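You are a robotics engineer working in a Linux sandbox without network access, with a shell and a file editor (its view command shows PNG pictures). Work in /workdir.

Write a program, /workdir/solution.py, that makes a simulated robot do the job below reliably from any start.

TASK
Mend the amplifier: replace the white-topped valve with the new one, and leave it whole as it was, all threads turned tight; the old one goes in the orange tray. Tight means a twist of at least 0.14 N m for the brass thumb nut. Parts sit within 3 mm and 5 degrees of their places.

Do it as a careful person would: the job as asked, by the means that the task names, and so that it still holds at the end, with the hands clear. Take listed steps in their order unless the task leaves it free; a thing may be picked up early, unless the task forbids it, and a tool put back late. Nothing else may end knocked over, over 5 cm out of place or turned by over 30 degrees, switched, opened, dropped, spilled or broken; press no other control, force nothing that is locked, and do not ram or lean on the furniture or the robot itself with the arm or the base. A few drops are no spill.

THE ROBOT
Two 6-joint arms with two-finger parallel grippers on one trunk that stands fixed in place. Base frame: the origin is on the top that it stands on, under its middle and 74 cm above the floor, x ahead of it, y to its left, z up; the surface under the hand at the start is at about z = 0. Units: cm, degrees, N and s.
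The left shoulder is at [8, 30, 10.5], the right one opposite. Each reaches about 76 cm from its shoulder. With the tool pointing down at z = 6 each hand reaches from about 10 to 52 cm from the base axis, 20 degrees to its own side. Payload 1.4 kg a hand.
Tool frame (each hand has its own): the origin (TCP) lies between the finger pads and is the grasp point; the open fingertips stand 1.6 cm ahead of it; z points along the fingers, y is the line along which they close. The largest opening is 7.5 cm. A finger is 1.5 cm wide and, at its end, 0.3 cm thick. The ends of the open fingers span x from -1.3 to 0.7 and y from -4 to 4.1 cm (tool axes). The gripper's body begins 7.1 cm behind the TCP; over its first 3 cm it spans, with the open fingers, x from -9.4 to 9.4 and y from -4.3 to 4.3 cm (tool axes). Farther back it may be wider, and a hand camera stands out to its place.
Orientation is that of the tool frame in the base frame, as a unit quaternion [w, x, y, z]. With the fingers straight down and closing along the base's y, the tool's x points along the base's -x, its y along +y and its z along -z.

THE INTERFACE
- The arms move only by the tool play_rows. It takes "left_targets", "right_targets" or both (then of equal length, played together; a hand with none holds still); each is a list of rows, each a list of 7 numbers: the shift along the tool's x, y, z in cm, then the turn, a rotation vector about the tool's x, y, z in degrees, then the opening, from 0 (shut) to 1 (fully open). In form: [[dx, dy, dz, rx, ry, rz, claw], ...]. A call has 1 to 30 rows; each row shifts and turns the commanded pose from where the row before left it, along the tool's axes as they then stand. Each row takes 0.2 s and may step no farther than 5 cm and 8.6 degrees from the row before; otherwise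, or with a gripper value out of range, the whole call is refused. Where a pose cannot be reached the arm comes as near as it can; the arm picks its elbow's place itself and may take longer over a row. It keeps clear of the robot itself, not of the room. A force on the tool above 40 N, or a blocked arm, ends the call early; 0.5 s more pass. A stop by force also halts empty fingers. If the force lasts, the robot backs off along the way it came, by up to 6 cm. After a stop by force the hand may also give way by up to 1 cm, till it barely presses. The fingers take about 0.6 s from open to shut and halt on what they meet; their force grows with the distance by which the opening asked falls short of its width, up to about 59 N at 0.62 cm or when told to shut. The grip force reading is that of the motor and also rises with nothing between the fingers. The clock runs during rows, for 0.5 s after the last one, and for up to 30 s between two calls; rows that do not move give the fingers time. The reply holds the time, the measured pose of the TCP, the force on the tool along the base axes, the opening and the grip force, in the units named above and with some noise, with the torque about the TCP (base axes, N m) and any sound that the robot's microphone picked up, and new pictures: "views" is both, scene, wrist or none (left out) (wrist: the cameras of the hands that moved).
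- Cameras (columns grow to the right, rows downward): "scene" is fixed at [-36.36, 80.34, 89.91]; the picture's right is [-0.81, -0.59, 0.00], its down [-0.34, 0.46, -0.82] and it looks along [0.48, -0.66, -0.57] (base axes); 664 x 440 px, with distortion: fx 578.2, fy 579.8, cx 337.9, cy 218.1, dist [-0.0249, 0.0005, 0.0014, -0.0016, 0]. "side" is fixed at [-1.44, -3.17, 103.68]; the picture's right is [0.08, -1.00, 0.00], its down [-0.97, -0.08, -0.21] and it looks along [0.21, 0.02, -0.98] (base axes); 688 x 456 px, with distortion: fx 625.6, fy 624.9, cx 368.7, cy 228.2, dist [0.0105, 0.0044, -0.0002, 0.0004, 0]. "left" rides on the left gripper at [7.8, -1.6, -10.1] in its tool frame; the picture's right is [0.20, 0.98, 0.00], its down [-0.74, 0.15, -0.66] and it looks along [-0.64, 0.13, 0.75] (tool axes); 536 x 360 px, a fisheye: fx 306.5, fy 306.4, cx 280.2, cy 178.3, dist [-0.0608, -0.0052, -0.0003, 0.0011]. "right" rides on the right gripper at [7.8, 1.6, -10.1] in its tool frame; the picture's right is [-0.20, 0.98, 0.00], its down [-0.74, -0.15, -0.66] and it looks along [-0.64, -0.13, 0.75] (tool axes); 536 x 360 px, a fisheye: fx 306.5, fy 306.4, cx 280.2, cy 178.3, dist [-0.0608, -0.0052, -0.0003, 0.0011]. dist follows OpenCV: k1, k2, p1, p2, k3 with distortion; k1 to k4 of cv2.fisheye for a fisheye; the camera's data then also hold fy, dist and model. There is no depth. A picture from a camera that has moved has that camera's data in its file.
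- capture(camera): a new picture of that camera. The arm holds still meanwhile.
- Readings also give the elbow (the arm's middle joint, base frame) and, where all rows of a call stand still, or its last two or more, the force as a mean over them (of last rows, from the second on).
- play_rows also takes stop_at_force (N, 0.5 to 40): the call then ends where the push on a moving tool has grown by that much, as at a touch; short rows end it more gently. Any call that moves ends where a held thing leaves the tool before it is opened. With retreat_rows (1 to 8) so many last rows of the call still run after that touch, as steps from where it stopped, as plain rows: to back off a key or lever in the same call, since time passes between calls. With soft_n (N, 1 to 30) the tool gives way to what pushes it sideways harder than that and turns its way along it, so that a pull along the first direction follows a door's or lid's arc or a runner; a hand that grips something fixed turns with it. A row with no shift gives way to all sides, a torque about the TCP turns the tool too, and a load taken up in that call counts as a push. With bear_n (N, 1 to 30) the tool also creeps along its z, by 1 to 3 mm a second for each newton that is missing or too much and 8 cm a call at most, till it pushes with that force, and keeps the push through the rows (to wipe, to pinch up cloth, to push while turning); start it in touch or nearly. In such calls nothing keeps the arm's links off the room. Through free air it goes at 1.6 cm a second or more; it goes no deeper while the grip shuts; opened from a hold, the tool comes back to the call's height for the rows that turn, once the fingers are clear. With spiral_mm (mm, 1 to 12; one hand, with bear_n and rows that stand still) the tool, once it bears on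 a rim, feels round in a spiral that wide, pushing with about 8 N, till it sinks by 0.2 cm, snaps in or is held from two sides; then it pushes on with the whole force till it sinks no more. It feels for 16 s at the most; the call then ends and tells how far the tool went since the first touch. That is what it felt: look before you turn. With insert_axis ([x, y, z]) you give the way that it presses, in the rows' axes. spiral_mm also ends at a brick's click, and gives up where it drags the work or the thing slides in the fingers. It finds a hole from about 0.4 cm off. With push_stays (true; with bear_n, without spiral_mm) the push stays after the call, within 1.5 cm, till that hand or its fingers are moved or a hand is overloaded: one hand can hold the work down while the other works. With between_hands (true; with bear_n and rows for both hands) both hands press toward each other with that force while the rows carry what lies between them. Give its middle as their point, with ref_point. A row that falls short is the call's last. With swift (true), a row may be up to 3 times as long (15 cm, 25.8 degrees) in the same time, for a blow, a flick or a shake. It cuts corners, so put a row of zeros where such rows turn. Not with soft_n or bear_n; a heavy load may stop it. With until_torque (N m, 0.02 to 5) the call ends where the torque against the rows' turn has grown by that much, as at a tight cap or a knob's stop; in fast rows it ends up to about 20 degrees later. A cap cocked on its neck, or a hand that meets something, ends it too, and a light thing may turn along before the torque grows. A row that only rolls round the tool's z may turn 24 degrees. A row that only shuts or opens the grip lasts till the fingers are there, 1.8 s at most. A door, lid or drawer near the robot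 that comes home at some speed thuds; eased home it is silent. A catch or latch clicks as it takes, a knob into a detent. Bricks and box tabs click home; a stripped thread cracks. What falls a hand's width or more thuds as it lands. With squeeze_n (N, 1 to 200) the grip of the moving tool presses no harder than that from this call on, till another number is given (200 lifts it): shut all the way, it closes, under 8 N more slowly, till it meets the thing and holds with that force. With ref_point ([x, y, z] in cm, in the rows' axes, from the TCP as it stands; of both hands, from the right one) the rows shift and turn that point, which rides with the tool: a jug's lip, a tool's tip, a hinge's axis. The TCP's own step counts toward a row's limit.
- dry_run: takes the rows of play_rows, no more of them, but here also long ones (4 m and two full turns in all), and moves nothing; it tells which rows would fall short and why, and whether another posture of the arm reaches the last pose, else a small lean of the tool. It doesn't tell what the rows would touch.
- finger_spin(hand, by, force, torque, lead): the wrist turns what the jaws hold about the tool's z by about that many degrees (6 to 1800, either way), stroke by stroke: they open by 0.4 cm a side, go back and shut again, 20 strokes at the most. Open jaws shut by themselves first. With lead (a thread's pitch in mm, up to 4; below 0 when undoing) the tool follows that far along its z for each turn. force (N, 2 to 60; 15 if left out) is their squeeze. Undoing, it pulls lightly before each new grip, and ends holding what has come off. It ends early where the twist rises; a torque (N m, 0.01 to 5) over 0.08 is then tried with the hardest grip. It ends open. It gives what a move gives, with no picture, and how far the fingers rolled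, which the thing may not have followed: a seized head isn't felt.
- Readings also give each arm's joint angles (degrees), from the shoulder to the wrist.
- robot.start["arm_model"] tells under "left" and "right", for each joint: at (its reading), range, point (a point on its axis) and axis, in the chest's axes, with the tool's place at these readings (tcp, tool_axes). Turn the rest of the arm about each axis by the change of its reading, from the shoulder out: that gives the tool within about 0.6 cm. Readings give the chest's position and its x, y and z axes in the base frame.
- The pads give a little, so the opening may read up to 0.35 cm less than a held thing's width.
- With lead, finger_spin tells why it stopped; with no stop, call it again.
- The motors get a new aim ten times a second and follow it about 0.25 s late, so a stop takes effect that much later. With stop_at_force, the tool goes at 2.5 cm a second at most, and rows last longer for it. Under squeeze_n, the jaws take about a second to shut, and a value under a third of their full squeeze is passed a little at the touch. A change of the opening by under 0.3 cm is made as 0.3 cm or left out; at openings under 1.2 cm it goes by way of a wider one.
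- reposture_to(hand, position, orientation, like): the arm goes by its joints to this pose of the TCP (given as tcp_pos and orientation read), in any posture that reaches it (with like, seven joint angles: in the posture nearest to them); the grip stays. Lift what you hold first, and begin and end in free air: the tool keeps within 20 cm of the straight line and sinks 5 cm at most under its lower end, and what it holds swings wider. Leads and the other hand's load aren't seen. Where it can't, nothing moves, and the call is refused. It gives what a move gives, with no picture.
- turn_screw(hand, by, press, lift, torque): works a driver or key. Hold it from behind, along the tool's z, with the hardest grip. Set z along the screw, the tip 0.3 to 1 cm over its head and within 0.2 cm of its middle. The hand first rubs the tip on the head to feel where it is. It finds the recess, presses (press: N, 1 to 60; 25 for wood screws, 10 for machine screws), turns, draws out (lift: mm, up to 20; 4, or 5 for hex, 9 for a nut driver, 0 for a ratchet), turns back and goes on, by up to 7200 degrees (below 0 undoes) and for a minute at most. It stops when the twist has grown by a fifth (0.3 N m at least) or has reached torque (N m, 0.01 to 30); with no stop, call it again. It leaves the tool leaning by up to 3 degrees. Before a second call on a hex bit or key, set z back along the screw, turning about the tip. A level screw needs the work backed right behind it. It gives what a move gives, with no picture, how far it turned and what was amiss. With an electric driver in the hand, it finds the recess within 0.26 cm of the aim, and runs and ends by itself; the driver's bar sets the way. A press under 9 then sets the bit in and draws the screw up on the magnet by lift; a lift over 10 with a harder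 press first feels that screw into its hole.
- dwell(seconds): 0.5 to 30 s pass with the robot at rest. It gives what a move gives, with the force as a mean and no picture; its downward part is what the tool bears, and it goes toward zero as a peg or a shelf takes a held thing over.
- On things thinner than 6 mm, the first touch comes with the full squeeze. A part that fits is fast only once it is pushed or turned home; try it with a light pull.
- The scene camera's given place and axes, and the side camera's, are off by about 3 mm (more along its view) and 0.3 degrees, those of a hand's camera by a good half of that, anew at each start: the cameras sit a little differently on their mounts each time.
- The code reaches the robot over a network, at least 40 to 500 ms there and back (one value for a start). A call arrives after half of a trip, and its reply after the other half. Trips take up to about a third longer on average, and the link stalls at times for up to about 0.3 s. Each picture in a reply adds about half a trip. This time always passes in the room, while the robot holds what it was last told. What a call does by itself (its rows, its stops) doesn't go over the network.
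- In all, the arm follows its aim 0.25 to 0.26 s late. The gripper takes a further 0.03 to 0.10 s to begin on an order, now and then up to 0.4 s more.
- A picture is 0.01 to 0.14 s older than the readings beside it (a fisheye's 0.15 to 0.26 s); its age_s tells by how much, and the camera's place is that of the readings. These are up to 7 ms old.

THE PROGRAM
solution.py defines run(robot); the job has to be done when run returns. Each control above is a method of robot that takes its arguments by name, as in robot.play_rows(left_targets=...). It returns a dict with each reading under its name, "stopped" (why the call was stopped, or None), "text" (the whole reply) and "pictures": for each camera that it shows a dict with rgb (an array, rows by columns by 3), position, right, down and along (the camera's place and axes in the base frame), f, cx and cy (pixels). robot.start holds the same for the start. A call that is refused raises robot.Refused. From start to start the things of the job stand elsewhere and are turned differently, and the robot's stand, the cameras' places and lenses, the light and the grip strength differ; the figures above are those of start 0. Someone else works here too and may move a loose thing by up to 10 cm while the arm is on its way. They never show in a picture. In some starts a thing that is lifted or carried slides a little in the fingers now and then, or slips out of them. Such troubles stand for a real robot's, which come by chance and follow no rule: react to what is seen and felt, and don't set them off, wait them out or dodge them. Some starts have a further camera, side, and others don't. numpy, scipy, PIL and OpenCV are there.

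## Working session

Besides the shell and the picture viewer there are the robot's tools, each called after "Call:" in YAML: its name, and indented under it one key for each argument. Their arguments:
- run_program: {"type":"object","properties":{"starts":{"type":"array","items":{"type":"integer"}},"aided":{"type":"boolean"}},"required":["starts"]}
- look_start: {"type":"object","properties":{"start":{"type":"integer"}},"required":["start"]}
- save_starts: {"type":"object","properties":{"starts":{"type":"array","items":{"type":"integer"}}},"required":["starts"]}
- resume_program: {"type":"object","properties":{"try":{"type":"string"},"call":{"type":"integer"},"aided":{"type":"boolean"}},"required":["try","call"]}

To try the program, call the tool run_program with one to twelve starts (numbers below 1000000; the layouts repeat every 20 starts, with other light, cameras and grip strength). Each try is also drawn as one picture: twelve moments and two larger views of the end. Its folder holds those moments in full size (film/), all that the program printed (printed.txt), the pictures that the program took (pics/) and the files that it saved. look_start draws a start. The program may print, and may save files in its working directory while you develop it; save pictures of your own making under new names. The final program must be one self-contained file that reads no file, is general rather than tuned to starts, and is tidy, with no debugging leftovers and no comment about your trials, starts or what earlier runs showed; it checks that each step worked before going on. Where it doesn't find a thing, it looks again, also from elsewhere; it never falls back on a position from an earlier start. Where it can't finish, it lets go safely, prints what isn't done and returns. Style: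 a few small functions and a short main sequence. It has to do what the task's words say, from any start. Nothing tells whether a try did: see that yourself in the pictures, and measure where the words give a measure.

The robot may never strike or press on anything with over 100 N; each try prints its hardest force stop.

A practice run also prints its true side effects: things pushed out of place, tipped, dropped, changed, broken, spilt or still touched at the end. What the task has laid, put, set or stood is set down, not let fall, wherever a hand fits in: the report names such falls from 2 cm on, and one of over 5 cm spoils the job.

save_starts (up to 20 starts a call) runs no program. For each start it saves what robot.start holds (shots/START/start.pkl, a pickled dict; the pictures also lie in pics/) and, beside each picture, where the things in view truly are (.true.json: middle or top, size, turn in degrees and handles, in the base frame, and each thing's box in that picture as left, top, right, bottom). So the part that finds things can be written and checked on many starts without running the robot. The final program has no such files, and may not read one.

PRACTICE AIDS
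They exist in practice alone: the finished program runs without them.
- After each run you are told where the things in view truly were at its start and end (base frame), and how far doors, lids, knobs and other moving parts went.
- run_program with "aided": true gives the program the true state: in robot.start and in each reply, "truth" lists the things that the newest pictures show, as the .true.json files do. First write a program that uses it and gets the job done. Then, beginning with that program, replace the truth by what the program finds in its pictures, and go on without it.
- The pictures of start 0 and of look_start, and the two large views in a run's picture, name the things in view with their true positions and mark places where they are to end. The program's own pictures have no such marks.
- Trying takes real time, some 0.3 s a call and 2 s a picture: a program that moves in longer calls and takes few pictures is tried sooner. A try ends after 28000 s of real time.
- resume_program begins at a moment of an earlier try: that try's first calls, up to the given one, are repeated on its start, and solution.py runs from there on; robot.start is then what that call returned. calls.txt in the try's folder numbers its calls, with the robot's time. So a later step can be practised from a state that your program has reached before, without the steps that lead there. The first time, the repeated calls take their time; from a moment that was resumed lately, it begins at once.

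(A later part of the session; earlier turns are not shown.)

Call:
run_program:
  starts: [35,37,38,21,9,34,13,5,62,56]
  aided: true

```text
start 35: the program ran to its end; ended at 1389 s after 750 calls; force stops 0; side effects: none; picture: runs/024_start35/film.png
truly, at the start (base frame, cm): valve amplifier middle [19.6, 1.4, 8.0], turned -76.0 degrees; valve guard middle [16.5, 0.7, 14.1], turned -76.0 degrees; valve middle [15.4, 5.5, 8.8], turned -76.0 degrees; valve middle [21.2, -21.7, 1.5], turned 118.0 degrees; valve middle [17.7, -4.2, 8.8], turned -76.0 degrees; brass thumb nut middle [14.3, 10.1, 15.5], turned -76.0 degrees; brass thumb nut middle [18.8, -8.7, 15.5], turned -76.0 degrees; white-topped valve middle [16.5, 0.7, 8.8], turned -76.0 degrees; orange tray top [35.3, 8.8, 0.4], turned 175.0 degrees; microphone grille middle [32.7, 37.0, 2.4], turned -90.0 degrees; valve holder middle [31.7, -22.0, 1.7], turned 90.0 degrees; blue microphone sleeve middle [32.7, 45.0, 3.3], turned -90.0 degrees; orange rubber damper middle [24.7, 38.0, 0.4], turned -90.0 degrees; yellow foam liner middle [24.7, 45.0, 1.5], turned -90.0 degrees; orange tray middle [35.3, 8.8, 1.4], turned 175.0 degrees; microphone capsule middle [17.7, 38.0, 1.1], turned -90.0 degrees
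truly, at the end (base frame, cm): valve amplifier middle [19.6, 1.4, 8.0], turned -76.0 degrees; valve guard middle [16.4, 0.7, 14.1], turned -77.0 degrees; valve middle [15.3, 5.6, 8.8], turned -76.0 degrees; valve middle [16.5, 0.7, 8.8], turned -77.0 degrees; valve middle [17.7, -4.2, 8.8], turned -76.0 degrees; brass thumb nut middle [14.3, 10.1, 15.5], turned -34.0 degrees; brass thumb nut middle [18.8, -8.7, 15.5], turned -94.0 degrees; white-topped valve middle [36.6, 8.7, 1.9], turned 177.0 degrees; orange tray top [35.3, 8.8, 0.4], turned 175.0 degrees; valve holder middle [31.7, -22.0, 1.7], turned 90.0 degrees; microphone grille middle [32.7, 37.0, 2.4], turned -90.0 degrees; valve amplifier volume knob middle [14.2, -8.9, 2.7], turned to -0.0 degrees (shut -135.0, open 135.0); orange tray middle [35.3, 8.8, 1.4], turned 175.0 degrees; orange rubber damper middle [24.7, 38.0, 0.4], turned -90.0 degrees; blue microphone sleeve middle [32.7, 45.0, 3.3], turned -90.0 degrees; amplifier leaflet middle [53.4, -4.3, 13.3], turned -90.0 degrees
truly, parts that move: valve amplifier volume knob turns from -135 (shut) to 135 (open) degrees: 0 at the start, 0 to 0 on the way, -0 at the end
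test drop guard at call 407
#409 no free way for the right arm
The new valve is in, the guard is on, both nuts are tight and the old valve lies in the tray.

start 37: the program ran to its end; ended at 1595 s after 744 calls; force stops 0; side effects: none; picture: runs/024_start37/film.png
truly, at the start (base frame, cm): valve amplifier middle [27.7, -1.1, 8.0], turned -96.0 degrees; valve guard middle [24.5, -0.7, 14.1], turned -96.0 degrees; valve middle [25.0, 4.3, 8.8], turned -96.0 degrees; valve middle [42.7, -1.8, 1.5], turned -23.0 degrees; valve middle [23.9, -5.7, 8.8], turned -96.0 degrees; brass thumb nut middle [25.5, 8.9, 15.5], turned -96.0 degrees; brass thumb nut middle [23.4, -10.4, 15.5], turned -96.0 degrees; white-topped valve middle [24.5, -0.7, 8.8], turned -96.0 degrees; orange tray top [44.0, 20.0, 0.4], turned 177.0 degrees; orange tray middle [44.0, 20.0, 1.4], turned 177.0 degrees; microphone grille middle [42.7, 47.0, 2.4], turned -90.0 degrees; valve holder middle [41.7, -12.0, 1.7], turned 90.0 degrees; orange rubber damper middle [34.7, 48.0, 0.4], turned -90.0 degrees; microphone capsule middle [27.7, 48.0, 1.1], turned -90.0 degrees; green circuit board middle [29.0, -52.0, 2.9], turned -90.0 degrees; blue microphone sleeve middle [42.7, 55.0, 3.3], turned -90.0 degrees
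truly, at the end (base frame, cm): valve amplifier middle [27.7, -1.1, 8.0], turned -96.0 degrees; valve guard middle [24.5, -0.8, 14.1], turned -96.0 degrees; valve middle [23.9, -5.7, 8.8], turned -96.0 degrees; brass thumb nut middle [10.6, 22.1, 1.0], turned 162.0 degrees; brass thumb nut middle [26.1, -23.2, 0.8], turned -3.0 degrees; white-topped valve middle [43.9, 19.0, 1.9], turned -170.0 degrees; orange tray top [44.0, 20.0, 0.4], turned 177.0 degrees; valve amplifier volume knob middle [19.0, -9.0, 2.7], turned to 0.0 degrees (shut -135.0, open 135.0); valve holder middle [41.7, -12.0, 1.7], turned 90.0 degrees; orange tray middle [44.0, 20.0, 1.4], turned 177.0 degrees; microphone grille middle [42.7, 47.0, 2.4], turned -90.0 degrees; microphone capsule middle [27.7, 48.0, 1.1], turned -90.0 degrees; orange rubber damper middle [34.7, 48.0, 0.4], turned -90.0 degrees; green circuit board middle [29.0, -52.0, 2.9], turned -90.0 degrees
truly, parts that move: valve amplifier volume knob turns from -135 (shut) to 135 (open) degrees: 0 at the start, 0 to 0 on the way, 0 at the end
#386 the new valve slipped out of the fingers
test drop thumb_nut at call 525
#528 the thumb nut slipped out of the fingers
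#565 the right arm was stopped on its way
#607 the right arm was stopped on its way
#650 the left arm was stopped on its way
#691 the right arm was stopped on its way
#738 the right arm was stopped on its way
The amplifier is not mended; stopped at put nut on: the right arm was stopped on its way.

start 38: the program ran to its end; ended at 1691 s after 920 calls; force stops 0; side effects: none; picture: runs/024_start38/film.png
truly, at the start (base frame, cm): valve amplifier middle [26.6, 0.5, 8.0], turned -63.0 degrees; valve guard middle [23.8, -1.0, 14.1], turned -63.0 degrees; valve middle [21.5, 3.5, 8.8], turned -63.0 degrees; valve middle [44.7, -1.7, 1.5], turned -40.0 degrees; valve middle [26.1, -5.4, 8.8], turned -63.0 degrees; brass thumb nut middle [19.4, 7.7, 15.5], turned -63.0 degrees; brass thumb nut middle [28.2, -9.6, 15.5], turned -63.0 degrees; white-topped valve middle [23.8, -1.0, 8.8], turned -63.0 degrees; orange tray top [42.7, 20.0, 0.4], turned -90.0 degrees; microphone grille middle [42.7, 37.0, 2.4], turned -90.0 degrees; valve holder middle [41.7, -22.0, 1.7], turned 90.0 degrees; orange tray middle [42.7, 20.0, 1.4], turned -90.0 degrees; orange rubber damper middle [34.7, 38.0, 0.4], turned -90.0 degrees; blue microphone sleeve middle [42.7, 45.0, 3.3], turned -90.0 degrees; microphone capsule middle [27.7, 38.0, 1.1], turned -90.0 degrees; yellow foam liner middle [34.7, 45.0, 1.5], turned -90.0 degrees
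truly, at the end (base frame, cm): valve amplifier middle [26.6, 0.5, 8.0], turned -63.0 degrees; valve guard middle [23.8, -0.9, 14.1], turned -63.0 degrees; valve middle [21.5, 3.5, 8.8], turned -63.0 degrees; valve middle [23.8, -1.0, 8.8], turned -63.0 degrees; valve middle [26.0, -5.4, 8.8], turned -63.0 degrees; brass thumb nut middle [19.4, 7.7, 15.5], turned -66.0 degrees; brass thumb nut middle [28.2, -9.6, 15.5], turned 89.0 degrees; white-topped valve middle [43.3, 20.9, 1.9], turned -106.0 degrees; orange tray top [42.7, 20.0, 0.4], turned -90.0 degrees; valve holder middle [41.7, -22.0, 1.7], turned 90.0 degrees; valve amplifier volume knob middle [23.7, -10.9, 2.7], turned to 0.0 degrees (shut -135.0, open 135.0); microphone capsule middle [27.7, 38.0, 1.1], turned -90.0 degrees; orange tray middle [42.7, 20.0, 1.4], turned -90.0 degrees; microphone grille middle [42.7, 37.0, 2.4], turned -90.0 degrees; orange rubber damper middle [34.7, 38.0, 0.4], turned -90.0 degrees; yellow foam liner middle [34.7, 45.0, 1.5], turned -90.0 degrees
truly, parts that move: valve amplifier volume knob turns from -135 (shut) to 135 (open) degrees: 0 at the start, 0 to 0 on the way, 0 at the end
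test drop guard at call 269
#383 no way to bring the guard to its place
The new valve is in, the guard is on, both nuts are tight and the old valve lies in the tray.

start 21: the program ran to its end; ended at 4042 s after 1614 calls; force stops 0; side effects: none; picture: runs/024_start21/film.png
truly, at the start (base frame, cm): valve amplifier middle [22.0, 4.4, 8.0], turned -64.0 degrees; valve guard middle [19.1, 3.0, 14.1], turned -64.0 degrees; valve middle [16.9, 7.4, 8.8], turned -64.0 degrees; valve middle [19.9, -16.8, 1.5], turned -17.0 degrees; valve middle [21.3, -1.5, 8.8], turned -64.0 degrees; brass thumb nut middle [14.8, 11.6, 15.5], turned -64.0 degrees; brass thumb nut middle [23.4, -5.7, 15.5], turned -64.0 degrees; white-topped valve middle [19.1, 3.0, 8.8], turned -64.0 degrees; orange tray top [37.7, 25.0, 0.4], turned -90.0 degrees; orange tray middle [37.7, 25.0, 1.4], turned -90.0 degrees; microphone grille middle [37.7, 42.0, 2.4], turned -90.0 degrees; valve holder middle [36.7, -17.0, 1.7], turned 90.0 degrees; orange rubber damper middle [29.7, 43.0, 0.4], turned -90.0 degrees; blue microphone sleeve middle [37.7, 50.0, 3.3], turned -90.0 degrees; amplifier leaflet middle [56.7, 12.5, 13.3], turned -93.0 degrees; microphone capsule middle [22.7, 43.0, 1.1], turned -90.0 degrees
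truly, at the end (base frame, cm): valve amplifier middle [22.0, 4.4, 8.0], turned -64.0 degrees; valve guard middle [19.0, 3.0, 14.1], turned -64.0 degrees; valve middle [16.9, 7.4, 8.8], turned -64.0 degrees; valve middle [19.1, 3.0, 8.8], turned -64.0 degrees; valve middle [21.3, -1.5, 8.8], turned -64.0 degrees; brass thumb nut middle [24.6, 32.4, 0.8], turned -145.0 degrees; brass thumb nut middle [44.9, -25.3, 0.8], turned -12.0 degrees; white-topped valve middle [37.5, 27.2, 1.9], turned 97.0 degrees; orange tray top [37.9, 25.1, 0.4], turned -90.0 degrees; valve holder middle [36.7, -17.0, 1.7], turned 90.0 degrees; orange tray middle [37.9, 25.1, 1.4], turned -90.0 degrees; valve amplifier volume knob middle [19.0, -6.9, 2.7], turned to 0.0 degrees (shut -135.0, open 135.0); microphone grille middle [37.7, 42.0, 2.4], turned -90.0 degrees; amplifier leaflet middle [56.7, 12.5, 13.3], turned -93.0 degrees; microphone capsule middle [22.7, 43.0, 1.1], turned -90.0 degrees; orange rubber damper middle [29.7, 43.0, 0.4], turned -90.0 degrees
truly, parts that move: valve amplifier volume knob turns from -135 (shut) to 135 (open) degrees: 0 at the start, 0 to 0 on the way, 0 at the end
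test drop thumb_nut at call 182
#185 the thumb nut slipped out of the fingers
#209 the thumb nut is not where it was
#318 the thumb nut is nowhere to be seen
#407 the thumb nut is nowhere to be seen
#703 the thumb nut is nowhere to be seen
#713 the amplifier is not where it was
#743 the tray is not where it was
#846 the guard is not where it was
#897 no way to bring the guard to its place
#947 no way to bring the guard to its place
#1144 the thumb nut is nowhere to be seen
#1239 the thumb nut is nowhere to be seen
#1335 the thumb nut is nowhere to be seen
#1421 the thumb nut is nowhere to be seen
#1515 the thumb nut is nowhere to be seen
#1610 the thumb nut is nowhere to be seen
The amplifier is not mended; stopped at put nut on: the thumb nut is nowhere to be seen.

start 9: the program ran to its end; ended at 2059 s after 1118 calls; force stops 2, the hardest at 40 N; side effects: none; picture: runs/024_start9/film.png
truly, at the start (base frame, cm): valve amplifier middle [17.6, 6.2, 8.0], turned -76.0 degrees; valve guard middle [14.5, 5.5, 14.1], turned -76.0 degrees; valve middle [13.2, 10.3, 8.8], turned -76.0 degrees; valve middle [27.0, -11.9, 1.5], turned -112.0 degrees; valve middle [15.7, 0.6, 8.8], turned -76.0 degrees; brass thumb nut middle [12.0, 14.8, 15.5], turned -76.0 degrees; brass thumb nut middle [16.9, -3.9, 15.5], turned -76.0 degrees; white-topped valve middle [14.5, 5.4, 8.8], turned -76.0 degrees; orange tray top [27.7, 25.0, 0.4], turned -90.0 degrees; valve holder middle [26.7, -17.0, 1.7], turned 90.0 degrees; orange tray middle [27.7, 25.0, 1.4], turned -90.0 degrees; microphone grille middle [27.7, 42.0, 2.4], turned -90.0 degrees; blue microphone sleeve middle [27.7, 50.0, 3.3], turned -90.0 degrees; orange rubber damper middle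 [19.7, 43.0, 0.4], turned -90.0 degrees; amplifier leaflet middle [44.6, -4.3, 13.3], turned -90.0 degrees; yellow foam liner middle [19.7, 50.0, 1.5], turned -90.0 degrees
truly, at the end (base frame, cm): valve amplifier middle [17.6, 6.3, 8.0], turned -76.0 degrees; valve guard middle [14.4, 5.4, 14.1], turned -76.0 degrees; valve middle [13.2, 10.3, 8.8], turned -76.0 degrees; valve middle [14.5, 5.5, 8.8], turned -75.0 degrees; valve middle [15.7, 0.6, 8.8], turned -76.0 degrees; brass thumb nut middle [12.0, 14.8, 15.5], turned 31.0 degrees; brass thumb nut middle [16.9, -3.9, 15.5], turned -30.0 degrees; white-topped valve middle [27.9, 24.5, 1.9], turned -72.0 degrees; orange tray top [27.7, 25.0, 0.4], turned -90.0 degrees; orange tray middle [27.7, 25.0, 1.4], turned -90.0 degrees; amplifier leaflet middle [44.6, -4.3, 13.3], turned -90.0 degrees; microphone grille middle [27.7, 42.0, 2.4], turned -90.0 degrees; orange rubber damper middle [19.7, 43.0, 0.4], turned -90.0 degrees; blue microphone sleeve middle [27.7, 50.0, 3.3], turned -90.0 degrees; valve amplifier volume knob middle [12.2, -4.2, 2.7], turned to -0.0 degrees (shut -135.0, open 135.0); microphone capsule middle [12.7, 43.0, 1.1], turned -90.0 degrees
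truly, parts that move: valve amplifier volume knob turns from -135 (shut) to 135 (open) degrees: 0 at the start, 0 to 0 on the way, -0 at the end
test: few grips
#201 the thumb nut slipped out of the fingers
#486 the fingers missed the new valve
#552 the right arm was stopped on its way
The new valve is in, the guard is on, both nuts are tight and the old valve lies in the tray.

start 34: the program ran to its end; ended at 1455 s after 834 calls; force stops 0; side effects: none; picture: runs/024_start34/film.png
truly, at the start (base frame, cm): valve amplifier middle [22.8, 5.2, 8.0], turned -95.0 degrees; valve guard middle [19.6, 5.5, 14.1], turned -95.0 degrees; valve middle [20.1, 10.5, 8.8], turned -95.0 degrees; valve middle [34.7, -11.1, 1.5], turned -150.0 degrees; valve middle [19.1, 0.6, 8.8], turned -95.0 degrees; brass thumb nut middle [20.5, 15.2, 15.5], turned -95.0 degrees; brass thumb nut middle [18.7, -4.1, 15.5], turned -95.0 degrees; white-topped valve middle [19.6, 5.5, 8.8], turned -95.0 degrees; orange tray top [25.5, 23.1, 0.4], turned 93.0 degrees; microphone grille middle [32.7, 42.0, 2.4], turned -90.0 degrees; valve holder middle [31.7, -17.0, 1.7], turned 90.0 degrees; orange tray middle [25.5, 23.1, 1.4], turned 93.0 degrees; orange rubber damper middle [24.7, 43.0, 0.4], turned -90.0 degrees; blue microphone sleeve middle [32.7, 50.0, 3.3], turned -90.0 degrees; yellow foam liner middle [24.7, 50.0, 1.5], turned -90.0 degrees; microphone capsule middle [17.7, 43.0, 1.1], turned -90.0 degrees
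truly, at the end (base frame, cm): valve amplifier middle [22.8, 5.2, 8.0], turned -95.0 degrees; valve guard middle [19.6, 5.5, 14.1], turned -96.0 degrees; valve middle [20.1, 10.5, 8.8], turned -95.0 degrees; valve middle [19.6, 5.5, 8.8], turned -95.0 degrees; valve middle [19.1, 0.6, 8.8], turned -95.0 degrees; brass thumb nut middle [20.5, 15.2, 15.5], turned 16.0 degrees; brass thumb nut middle [18.7, -4.1, 15.5], turned 158.0 degrees; white-topped valve middle [25.3, 22.9, 1.9], turned -102.0 degrees; orange tray top [25.5, 23.1, 0.4], turned 92.0 degrees; valve holder middle [31.7, -17.0, 1.7], turned 90.0 degrees; orange tray middle [25.5, 23.1, 1.4], turned 92.0 degrees; microphone grille middle [32.7, 42.0, 2.4], turned -90.0 degrees; orange rubber damper middle [24.7, 43.0, 0.4], turned -90.0 degrees; amplifier leaflet middle [51.5, -0.3, 13.3], turned -92.0 degrees; microphone capsule middle [17.7, 43.0, 1.1], turned -90.0 degrees; valve amplifier volume knob middle [14.2, -2.8, 2.7], turned to 0.0 degrees (shut -135.0, open 135.0)
truly, parts that move: valve amplifier volume knob turns from -135 (shut) to 135 (open) degrees: 0 at the start, 0 to 0 on the way, 0 at the end
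#369 the left arm was stopped on its way
test drop new_valve at call 393
#396 the new valve slipped out of the fingers
The new valve is in, the guard is on, both nuts are tight and the old valve lies in the tray.

start 13: the program ran to its end; ended at 1888 s after 764 calls; force stops 0; side effects: none; picture: runs/024_start13/film.png
truly, at the start (base frame, cm): valve amplifier middle [31.5, -3.6, 8.0], turned -79.0 degrees; valve guard middle [28.3, -4.2, 14.1], turned -79.0 degrees; valve middle [27.4, 0.7, 8.8], turned -79.0 degrees; valve middle [46.7, -7.9, 1.5], turned 26.0 degrees; valve middle [29.3, -9.1, 8.8], turned -79.0 degrees; brass thumb nut middle [26.5, 5.3, 15.5], turned -79.0 degrees; brass thumb nut middle [30.2, -13.7, 15.5], turned -79.0 degrees; white-topped valve middle [28.3, -4.2, 8.8], turned -79.0 degrees; orange tray top [42.7, 20.0, 0.4], turned -90.0 degrees; microphone grille middle [42.7, 37.0, 2.4], turned -90.0 degrees; valve holder middle [41.7, -22.0, 1.7], turned 90.0 degrees; orange tray middle [42.7, 20.0, 1.4], turned -90.0 degrees; orange rubber damper middle [34.7, 38.0, 0.4], turned -90.0 degrees; blue microphone sleeve middle [42.7, 45.0, 3.3], turned -90.0 degrees; microphone capsule middle [27.7, 38.0, 1.1], turned -90.0 degrees; yellow foam liner middle [34.7, 45.0, 1.5], turned -90.0 degrees
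truly, at the end (base frame, cm): valve amplifier middle [31.5, -3.6, 8.0], turned -79.0 degrees; valve guard middle [31.4, 30.2, 0.7], turned -3.0 degrees; valve middle [27.4, 0.7, 8.8], turned -79.0 degrees; valve middle [32.7, -8.3, 6.5], turned -167.0 degrees; valve middle [29.3, -9.1, 8.8], turned -79.0 degrees; brass thumb nut middle [24.1, 17.7, 0.8], turned 132.0 degrees; brass thumb nut middle [25.2, -23.1, 0.8], turned -9.0 degrees; white-topped valve middle [43.8, 21.0, 1.9], turned -69.0 degrees; orange tray top [42.7, 20.0, 0.4], turned -90.0 degrees; valve amplifier volume knob middle [25.6, -13.7, 2.7], turned to -0.0 degrees (shut -135.0, open 135.0); valve holder middle [41.7, -22.0, 1.7], turned 90.0 degrees; orange tray middle [42.7, 20.0, 1.4], turned -90.0 degrees; microphone capsule middle [27.7, 38.0, 1.1], turned -90.0 degrees; microphone grille middle [42.7, 37.0, 2.4], turned -90.0 degrees; orange rubber damper middle [34.7, 38.0, 0.4], turned -90.0 degrees; yellow foam liner middle [34.7, 45.0, 1.5], turned -90.0 degrees
truly, parts that move: valve amplifier volume knob turns from -135 (shut) to 135 (open) degrees: 0 at the start, 0 to 0 on the way, -0 at the end
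test drop new_valve at call 368
#371 the new valve slipped out of the fingers
#452 the new valve is nowhere to be seen
#526 the new valve is nowhere to be seen
#608 the new valve is nowhere to be seen
#687 the new valve is nowhere to be seen
#760 the new valve is nowhere to be seen
The amplifier is not mended; stopped at plug in: the new valve is nowhere to be seen.

start 5: the program did not end by itself; ended at 1501 s after 627 calls; force stops 0; side effects: va blown on the floor; picture: runs/024_start5/film.png
truly, at the start (base frame, cm): valve amplifier middle [26.0, -6.0, 8.0], turned -84.0 degrees; valve guard middle [22.8, -6.3, 14.1], turned -84.0 degrees; valve middle [22.3, -1.3, 8.8], turned -84.0 degrees; valve middle [41.1, -15.7, 1.5], turned -179.0 degrees; valve middle [23.3, -11.3, 8.8], turned -84.0 degrees; brass thumb nut middle [21.9, 3.4, 15.5], turned -84.0 degrees; brass thumb nut middle [23.8, -15.9, 15.5], turned -84.0 degrees; white-topped valve middle [22.8, -6.3, 8.8], turned -84.0 degrees; orange tray top [42.7, 10.0, 0.4], turned -90.0 degrees; microphone grille middle [42.7, 27.0, 2.4], turned -90.0 degrees; blue microphone sleeve middle [42.7, 35.0, 3.3], turned -90.0 degrees; valve holder middle [41.7, -32.0, 1.7], turned 90.0 degrees; yellow foam liner middle [34.7, 35.0, 1.5], turned -90.0 degrees; orange rubber damper middle [34.7, 28.0, 0.4], turned -90.0 degrees; microphone capsule middle [27.7, 28.0, 1.1], turned -90.0 degrees; stand stem middle [27.7, 35.0, 2.4], turned -90.0 degrees
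truly, at the end (base frame, cm): valve amplifier middle [26.0, -6.0, 8.0], turned -84.0 degrees; valve guard middle [26.8, -34.8, 0.7], turned 131.0 degrees; valve middle [22.3, -1.3, 8.8], turned -84.0 degrees; valve middle [41.1, -15.7, 1.5], turned -179.0 degrees; valve middle [23.3, -11.3, 8.8], turned -84.0 degrees; brass thumb nut middle [28.1, 16.1, 0.8], turned -81.0 degrees; brass thumb nut middle [33.5, -25.1, 0.8], turned -66.0 degrees; orange tray top [42.7, 10.0, 0.4], turned -90.0 degrees; valve holder middle [41.7, -32.0, 1.7], turned 90.0 degrees; amplifier leaflet middle [62.4, -8.9, 13.3], turned -88.0 degrees; valve amplifier volume knob middle [19.2, -15.5, 2.7], turned to -0.0 degrees (shut -135.0, open 135.0); microphone capsule middle [27.7, 28.0, 1.1], turned -90.0 degrees; microphone grille middle [42.7, 27.0, 2.4], turned -90.0 degrees; orange rubber damper middle [34.7, 28.0, 0.4], turned -90.0 degrees; yellow foam liner middle [34.7, 35.0, 1.5], turned -90.0 degrees; stand stem middle [27.7, 35.0, 2.4], turned -90.0 degrees
truly, parts that move: valve amplifier volume knob turns from -135 (shut) to 135 (open) degrees: 0 at the start, 0 to 0 on the way, -0 at the end
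test drop valve at call 319
#322 the valve slipped out of the fingers
#436 the valve is nowhere to be seen
#531 the valve is nowhere to be seen

start 62: the program ran to its end; ended at 1667 s after 1175 calls; force stops 0; side effects: none; picture: runs/024_start62/film.png
truly, at the start (base frame, cm): valve amplifier middle [17.2, -5.6, 8.0], turned -83.0 degrees; valve guard middle [14.1, -6.0, 14.1], turned -83.0 degrees; valve middle [13.4, -1.1, 8.8], turned -83.0 degrees; valve middle [36.3, -20.0, 1.5], turned -23.0 degrees; valve middle [14.7, -11.0, 8.8], turned -83.0 degrees; brass thumb nut middle [12.9, 3.6, 15.5], turned -83.0 degrees; brass thumb nut middle [15.2, -15.7, 15.5], turned -83.0 degrees; white-topped valve middle [14.1, -6.0, 8.8], turned -83.0 degrees; orange tray top [30.6, 15.8, 0.4], turned -148.0 degrees; microphone grille middle [32.7, 42.0, 2.4], turned -90.0 degrees; valve holder middle [31.7, -17.0, 1.7], turned 90.0 degrees; orange tray middle [30.6, 15.8, 1.4], turned -148.0 degrees; orange rubber damper middle [24.7, 43.0, 0.4], turned -90.0 degrees; blue microphone sleeve middle [32.7, 50.0, 3.3], turned -90.0 degrees; yellow foam liner middle [24.7, 50.0, 1.5], turned -90.0 degrees; microphone capsule middle [17.7, 43.0, 1.1], turned -90.0 degrees
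truly, at the end (base frame, cm): valve amplifier middle [17.2, -5.6, 8.0], turned -83.0 degrees; valve guard middle [14.1, -6.0, 14.1], turned -83.0 degrees; valve middle [13.4, -1.1, 8.8], turned -83.0 degrees; valve middle [14.0, -6.0, 8.8], turned -83.0 degrees; valve middle [14.6, -11.0, 8.8], turned -83.0 degrees; brass thumb nut middle [12.9, 3.6, 15.5], turned 25.0 degrees; brass thumb nut middle [15.2, -15.7, 15.5], turned 170.0 degrees; white-topped valve middle [31.0, 17.4, 1.9], turned -171.0 degrees; orange tray top [30.6, 15.8, 0.4], turned -148.0 degrees; valve holder middle [31.7, -17.0, 1.7], turned 90.0 degrees; orange tray middle [30.6, 15.8, 1.4], turned -148.0 degrees; microphone grille middle [32.7, 42.0, 2.4], turned -90.0 degrees; valve amplifier volume knob middle [10.6, -15.3, 2.7], turned to 0.0 degrees (shut -135.0, open 135.0); amplifier leaflet middle [53.0, -3.8, 13.3], turned -90.0 degrees; orange rubber damper middle [24.7, 43.0, 0.4], turned -90.0 degrees; microphone capsule middle [17.7, 43.0, 1.1], turned -90.0 degrees
truly, parts that move: valve amplifier volume knob turns from -135 (shut) to 135 (open) degrees: 0 at the start, 0 to 0 on the way, 0 at the end
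The new valve is in, the guard is on, both nuts are tight and the old valve lies in the tray.

start 56: the program ran to its end; ended at 1324 s after 731 calls; force stops 0; side effects: none; picture: runs/024_start56/film.png
truly, at the start (base frame, cm): valve amplifier middle [27.7, -0.4, 8.0], turned -89.0 degrees; valve guard middle [24.5, -0.4, 14.1], turned -89.0 degrees; valve middle [24.4, 4.6, 8.8], turned -89.0 degrees; valve middle [33.6, -18.3, 1.5], turned 44.0 degrees; valve middle [24.6, -5.4, 8.8], turned -89.0 degrees; brass thumb nut middle [24.3, 9.3, 15.5], turned -89.0 degrees; brass thumb nut middle [24.7, -10.1, 15.5], turned -89.0 degrees; white-topped valve middle [24.5, -0.4, 8.8], turned -89.0 degrees; orange tray top [42.7, 10.0, 0.4], turned -90.0 degrees; microphone grille middle [42.7, 27.0, 2.4], turned -90.0 degrees; blue microphone sleeve middle [42.7, 35.0, 3.3], turned -90.0 degrees; valve holder middle [41.7, -32.0, 1.7], turned 90.0 degrees; orange rubber damper middle [34.7, 28.0, 0.4], turned -90.0 degrees; yellow foam liner middle [34.7, 35.0, 1.5], turned -90.0 degrees; microphone capsule middle [27.7, 28.0, 1.1], turned -90.0 degrees; stand stem middle [27.7, 35.0, 2.4], turned -90.0 degrees
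truly, at the end (base frame, cm): valve amplifier middle [27.7, -0.4, 8.0], turned -89.0 degrees; valve guard middle [24.5, -0.4, 14.1], turned -89.0 degrees; valve middle [24.4, 4.6, 8.8], turned -89.0 degrees; valve middle [24.5, -0.4, 8.8], turned -89.0 degrees; valve middle [24.6, -5.4, 8.8], turned -89.0 degrees; brass thumb nut middle [24.3, 9.3, 15.5], turned 101.0 degrees; brass thumb nut middle [24.7, -10.1, 15.5], turned -29.0 degrees; white-topped valve middle [43.4, 7.6, 1.9], turned -92.0 degrees; orange tray top [42.7, 9.9, 0.4], turned -90.0 degrees; microphone capsule middle [27.7, 28.0, 1.1], turned -90.0 degrees; microphone grille middle [42.7, 27.0, 2.4], turned -90.0 degrees; orange rubber damper middle [34.7, 28.0, 0.4], turned -90.0 degrees; yellow foam liner middle [34.7, 35.0, 1.5], turned -90.0 degrees; stand stem middle [27.7, 35.0, 2.4], turned -90.0 degrees; blue microphone sleeve middle [42.7, 35.0, 3.3], turned -90.0 degrees; valve holder middle [41.7, -32.0, 1.7], turned 90.0 degrees
truly, parts that move: valve amplifier volume knob turns from -135 (shut) to 135 (open) degrees: 0 at the start, 0 to 0 on the way, 0 at the end
The new valve is in, the guard is on, both nuts are tight and the old valve lies in the tray.
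```

```bash
cd /workdir; ls runs | tail -15; wc -l src/*.py
```

```text
023_start41
023_start42
023_start44
023_start46
023_start52
024_start13
024_start21
024_start34
024_start35
024_start37
024_start38
024_start5
024_start56
024_start62
024_start9
   89 src/a_geom.py
  147 src/b_shapes.py
  259 src/c_vision.py
   66 src/d_kin.py
  237 src/e_arm.py
  107 src/f_colour.py
  160 src/g_world.py
  217 src/h_find.py
  305 src/i_handle.py
  116 src/j_nuts.py
  151 src/k_job.py
 1854 total
```

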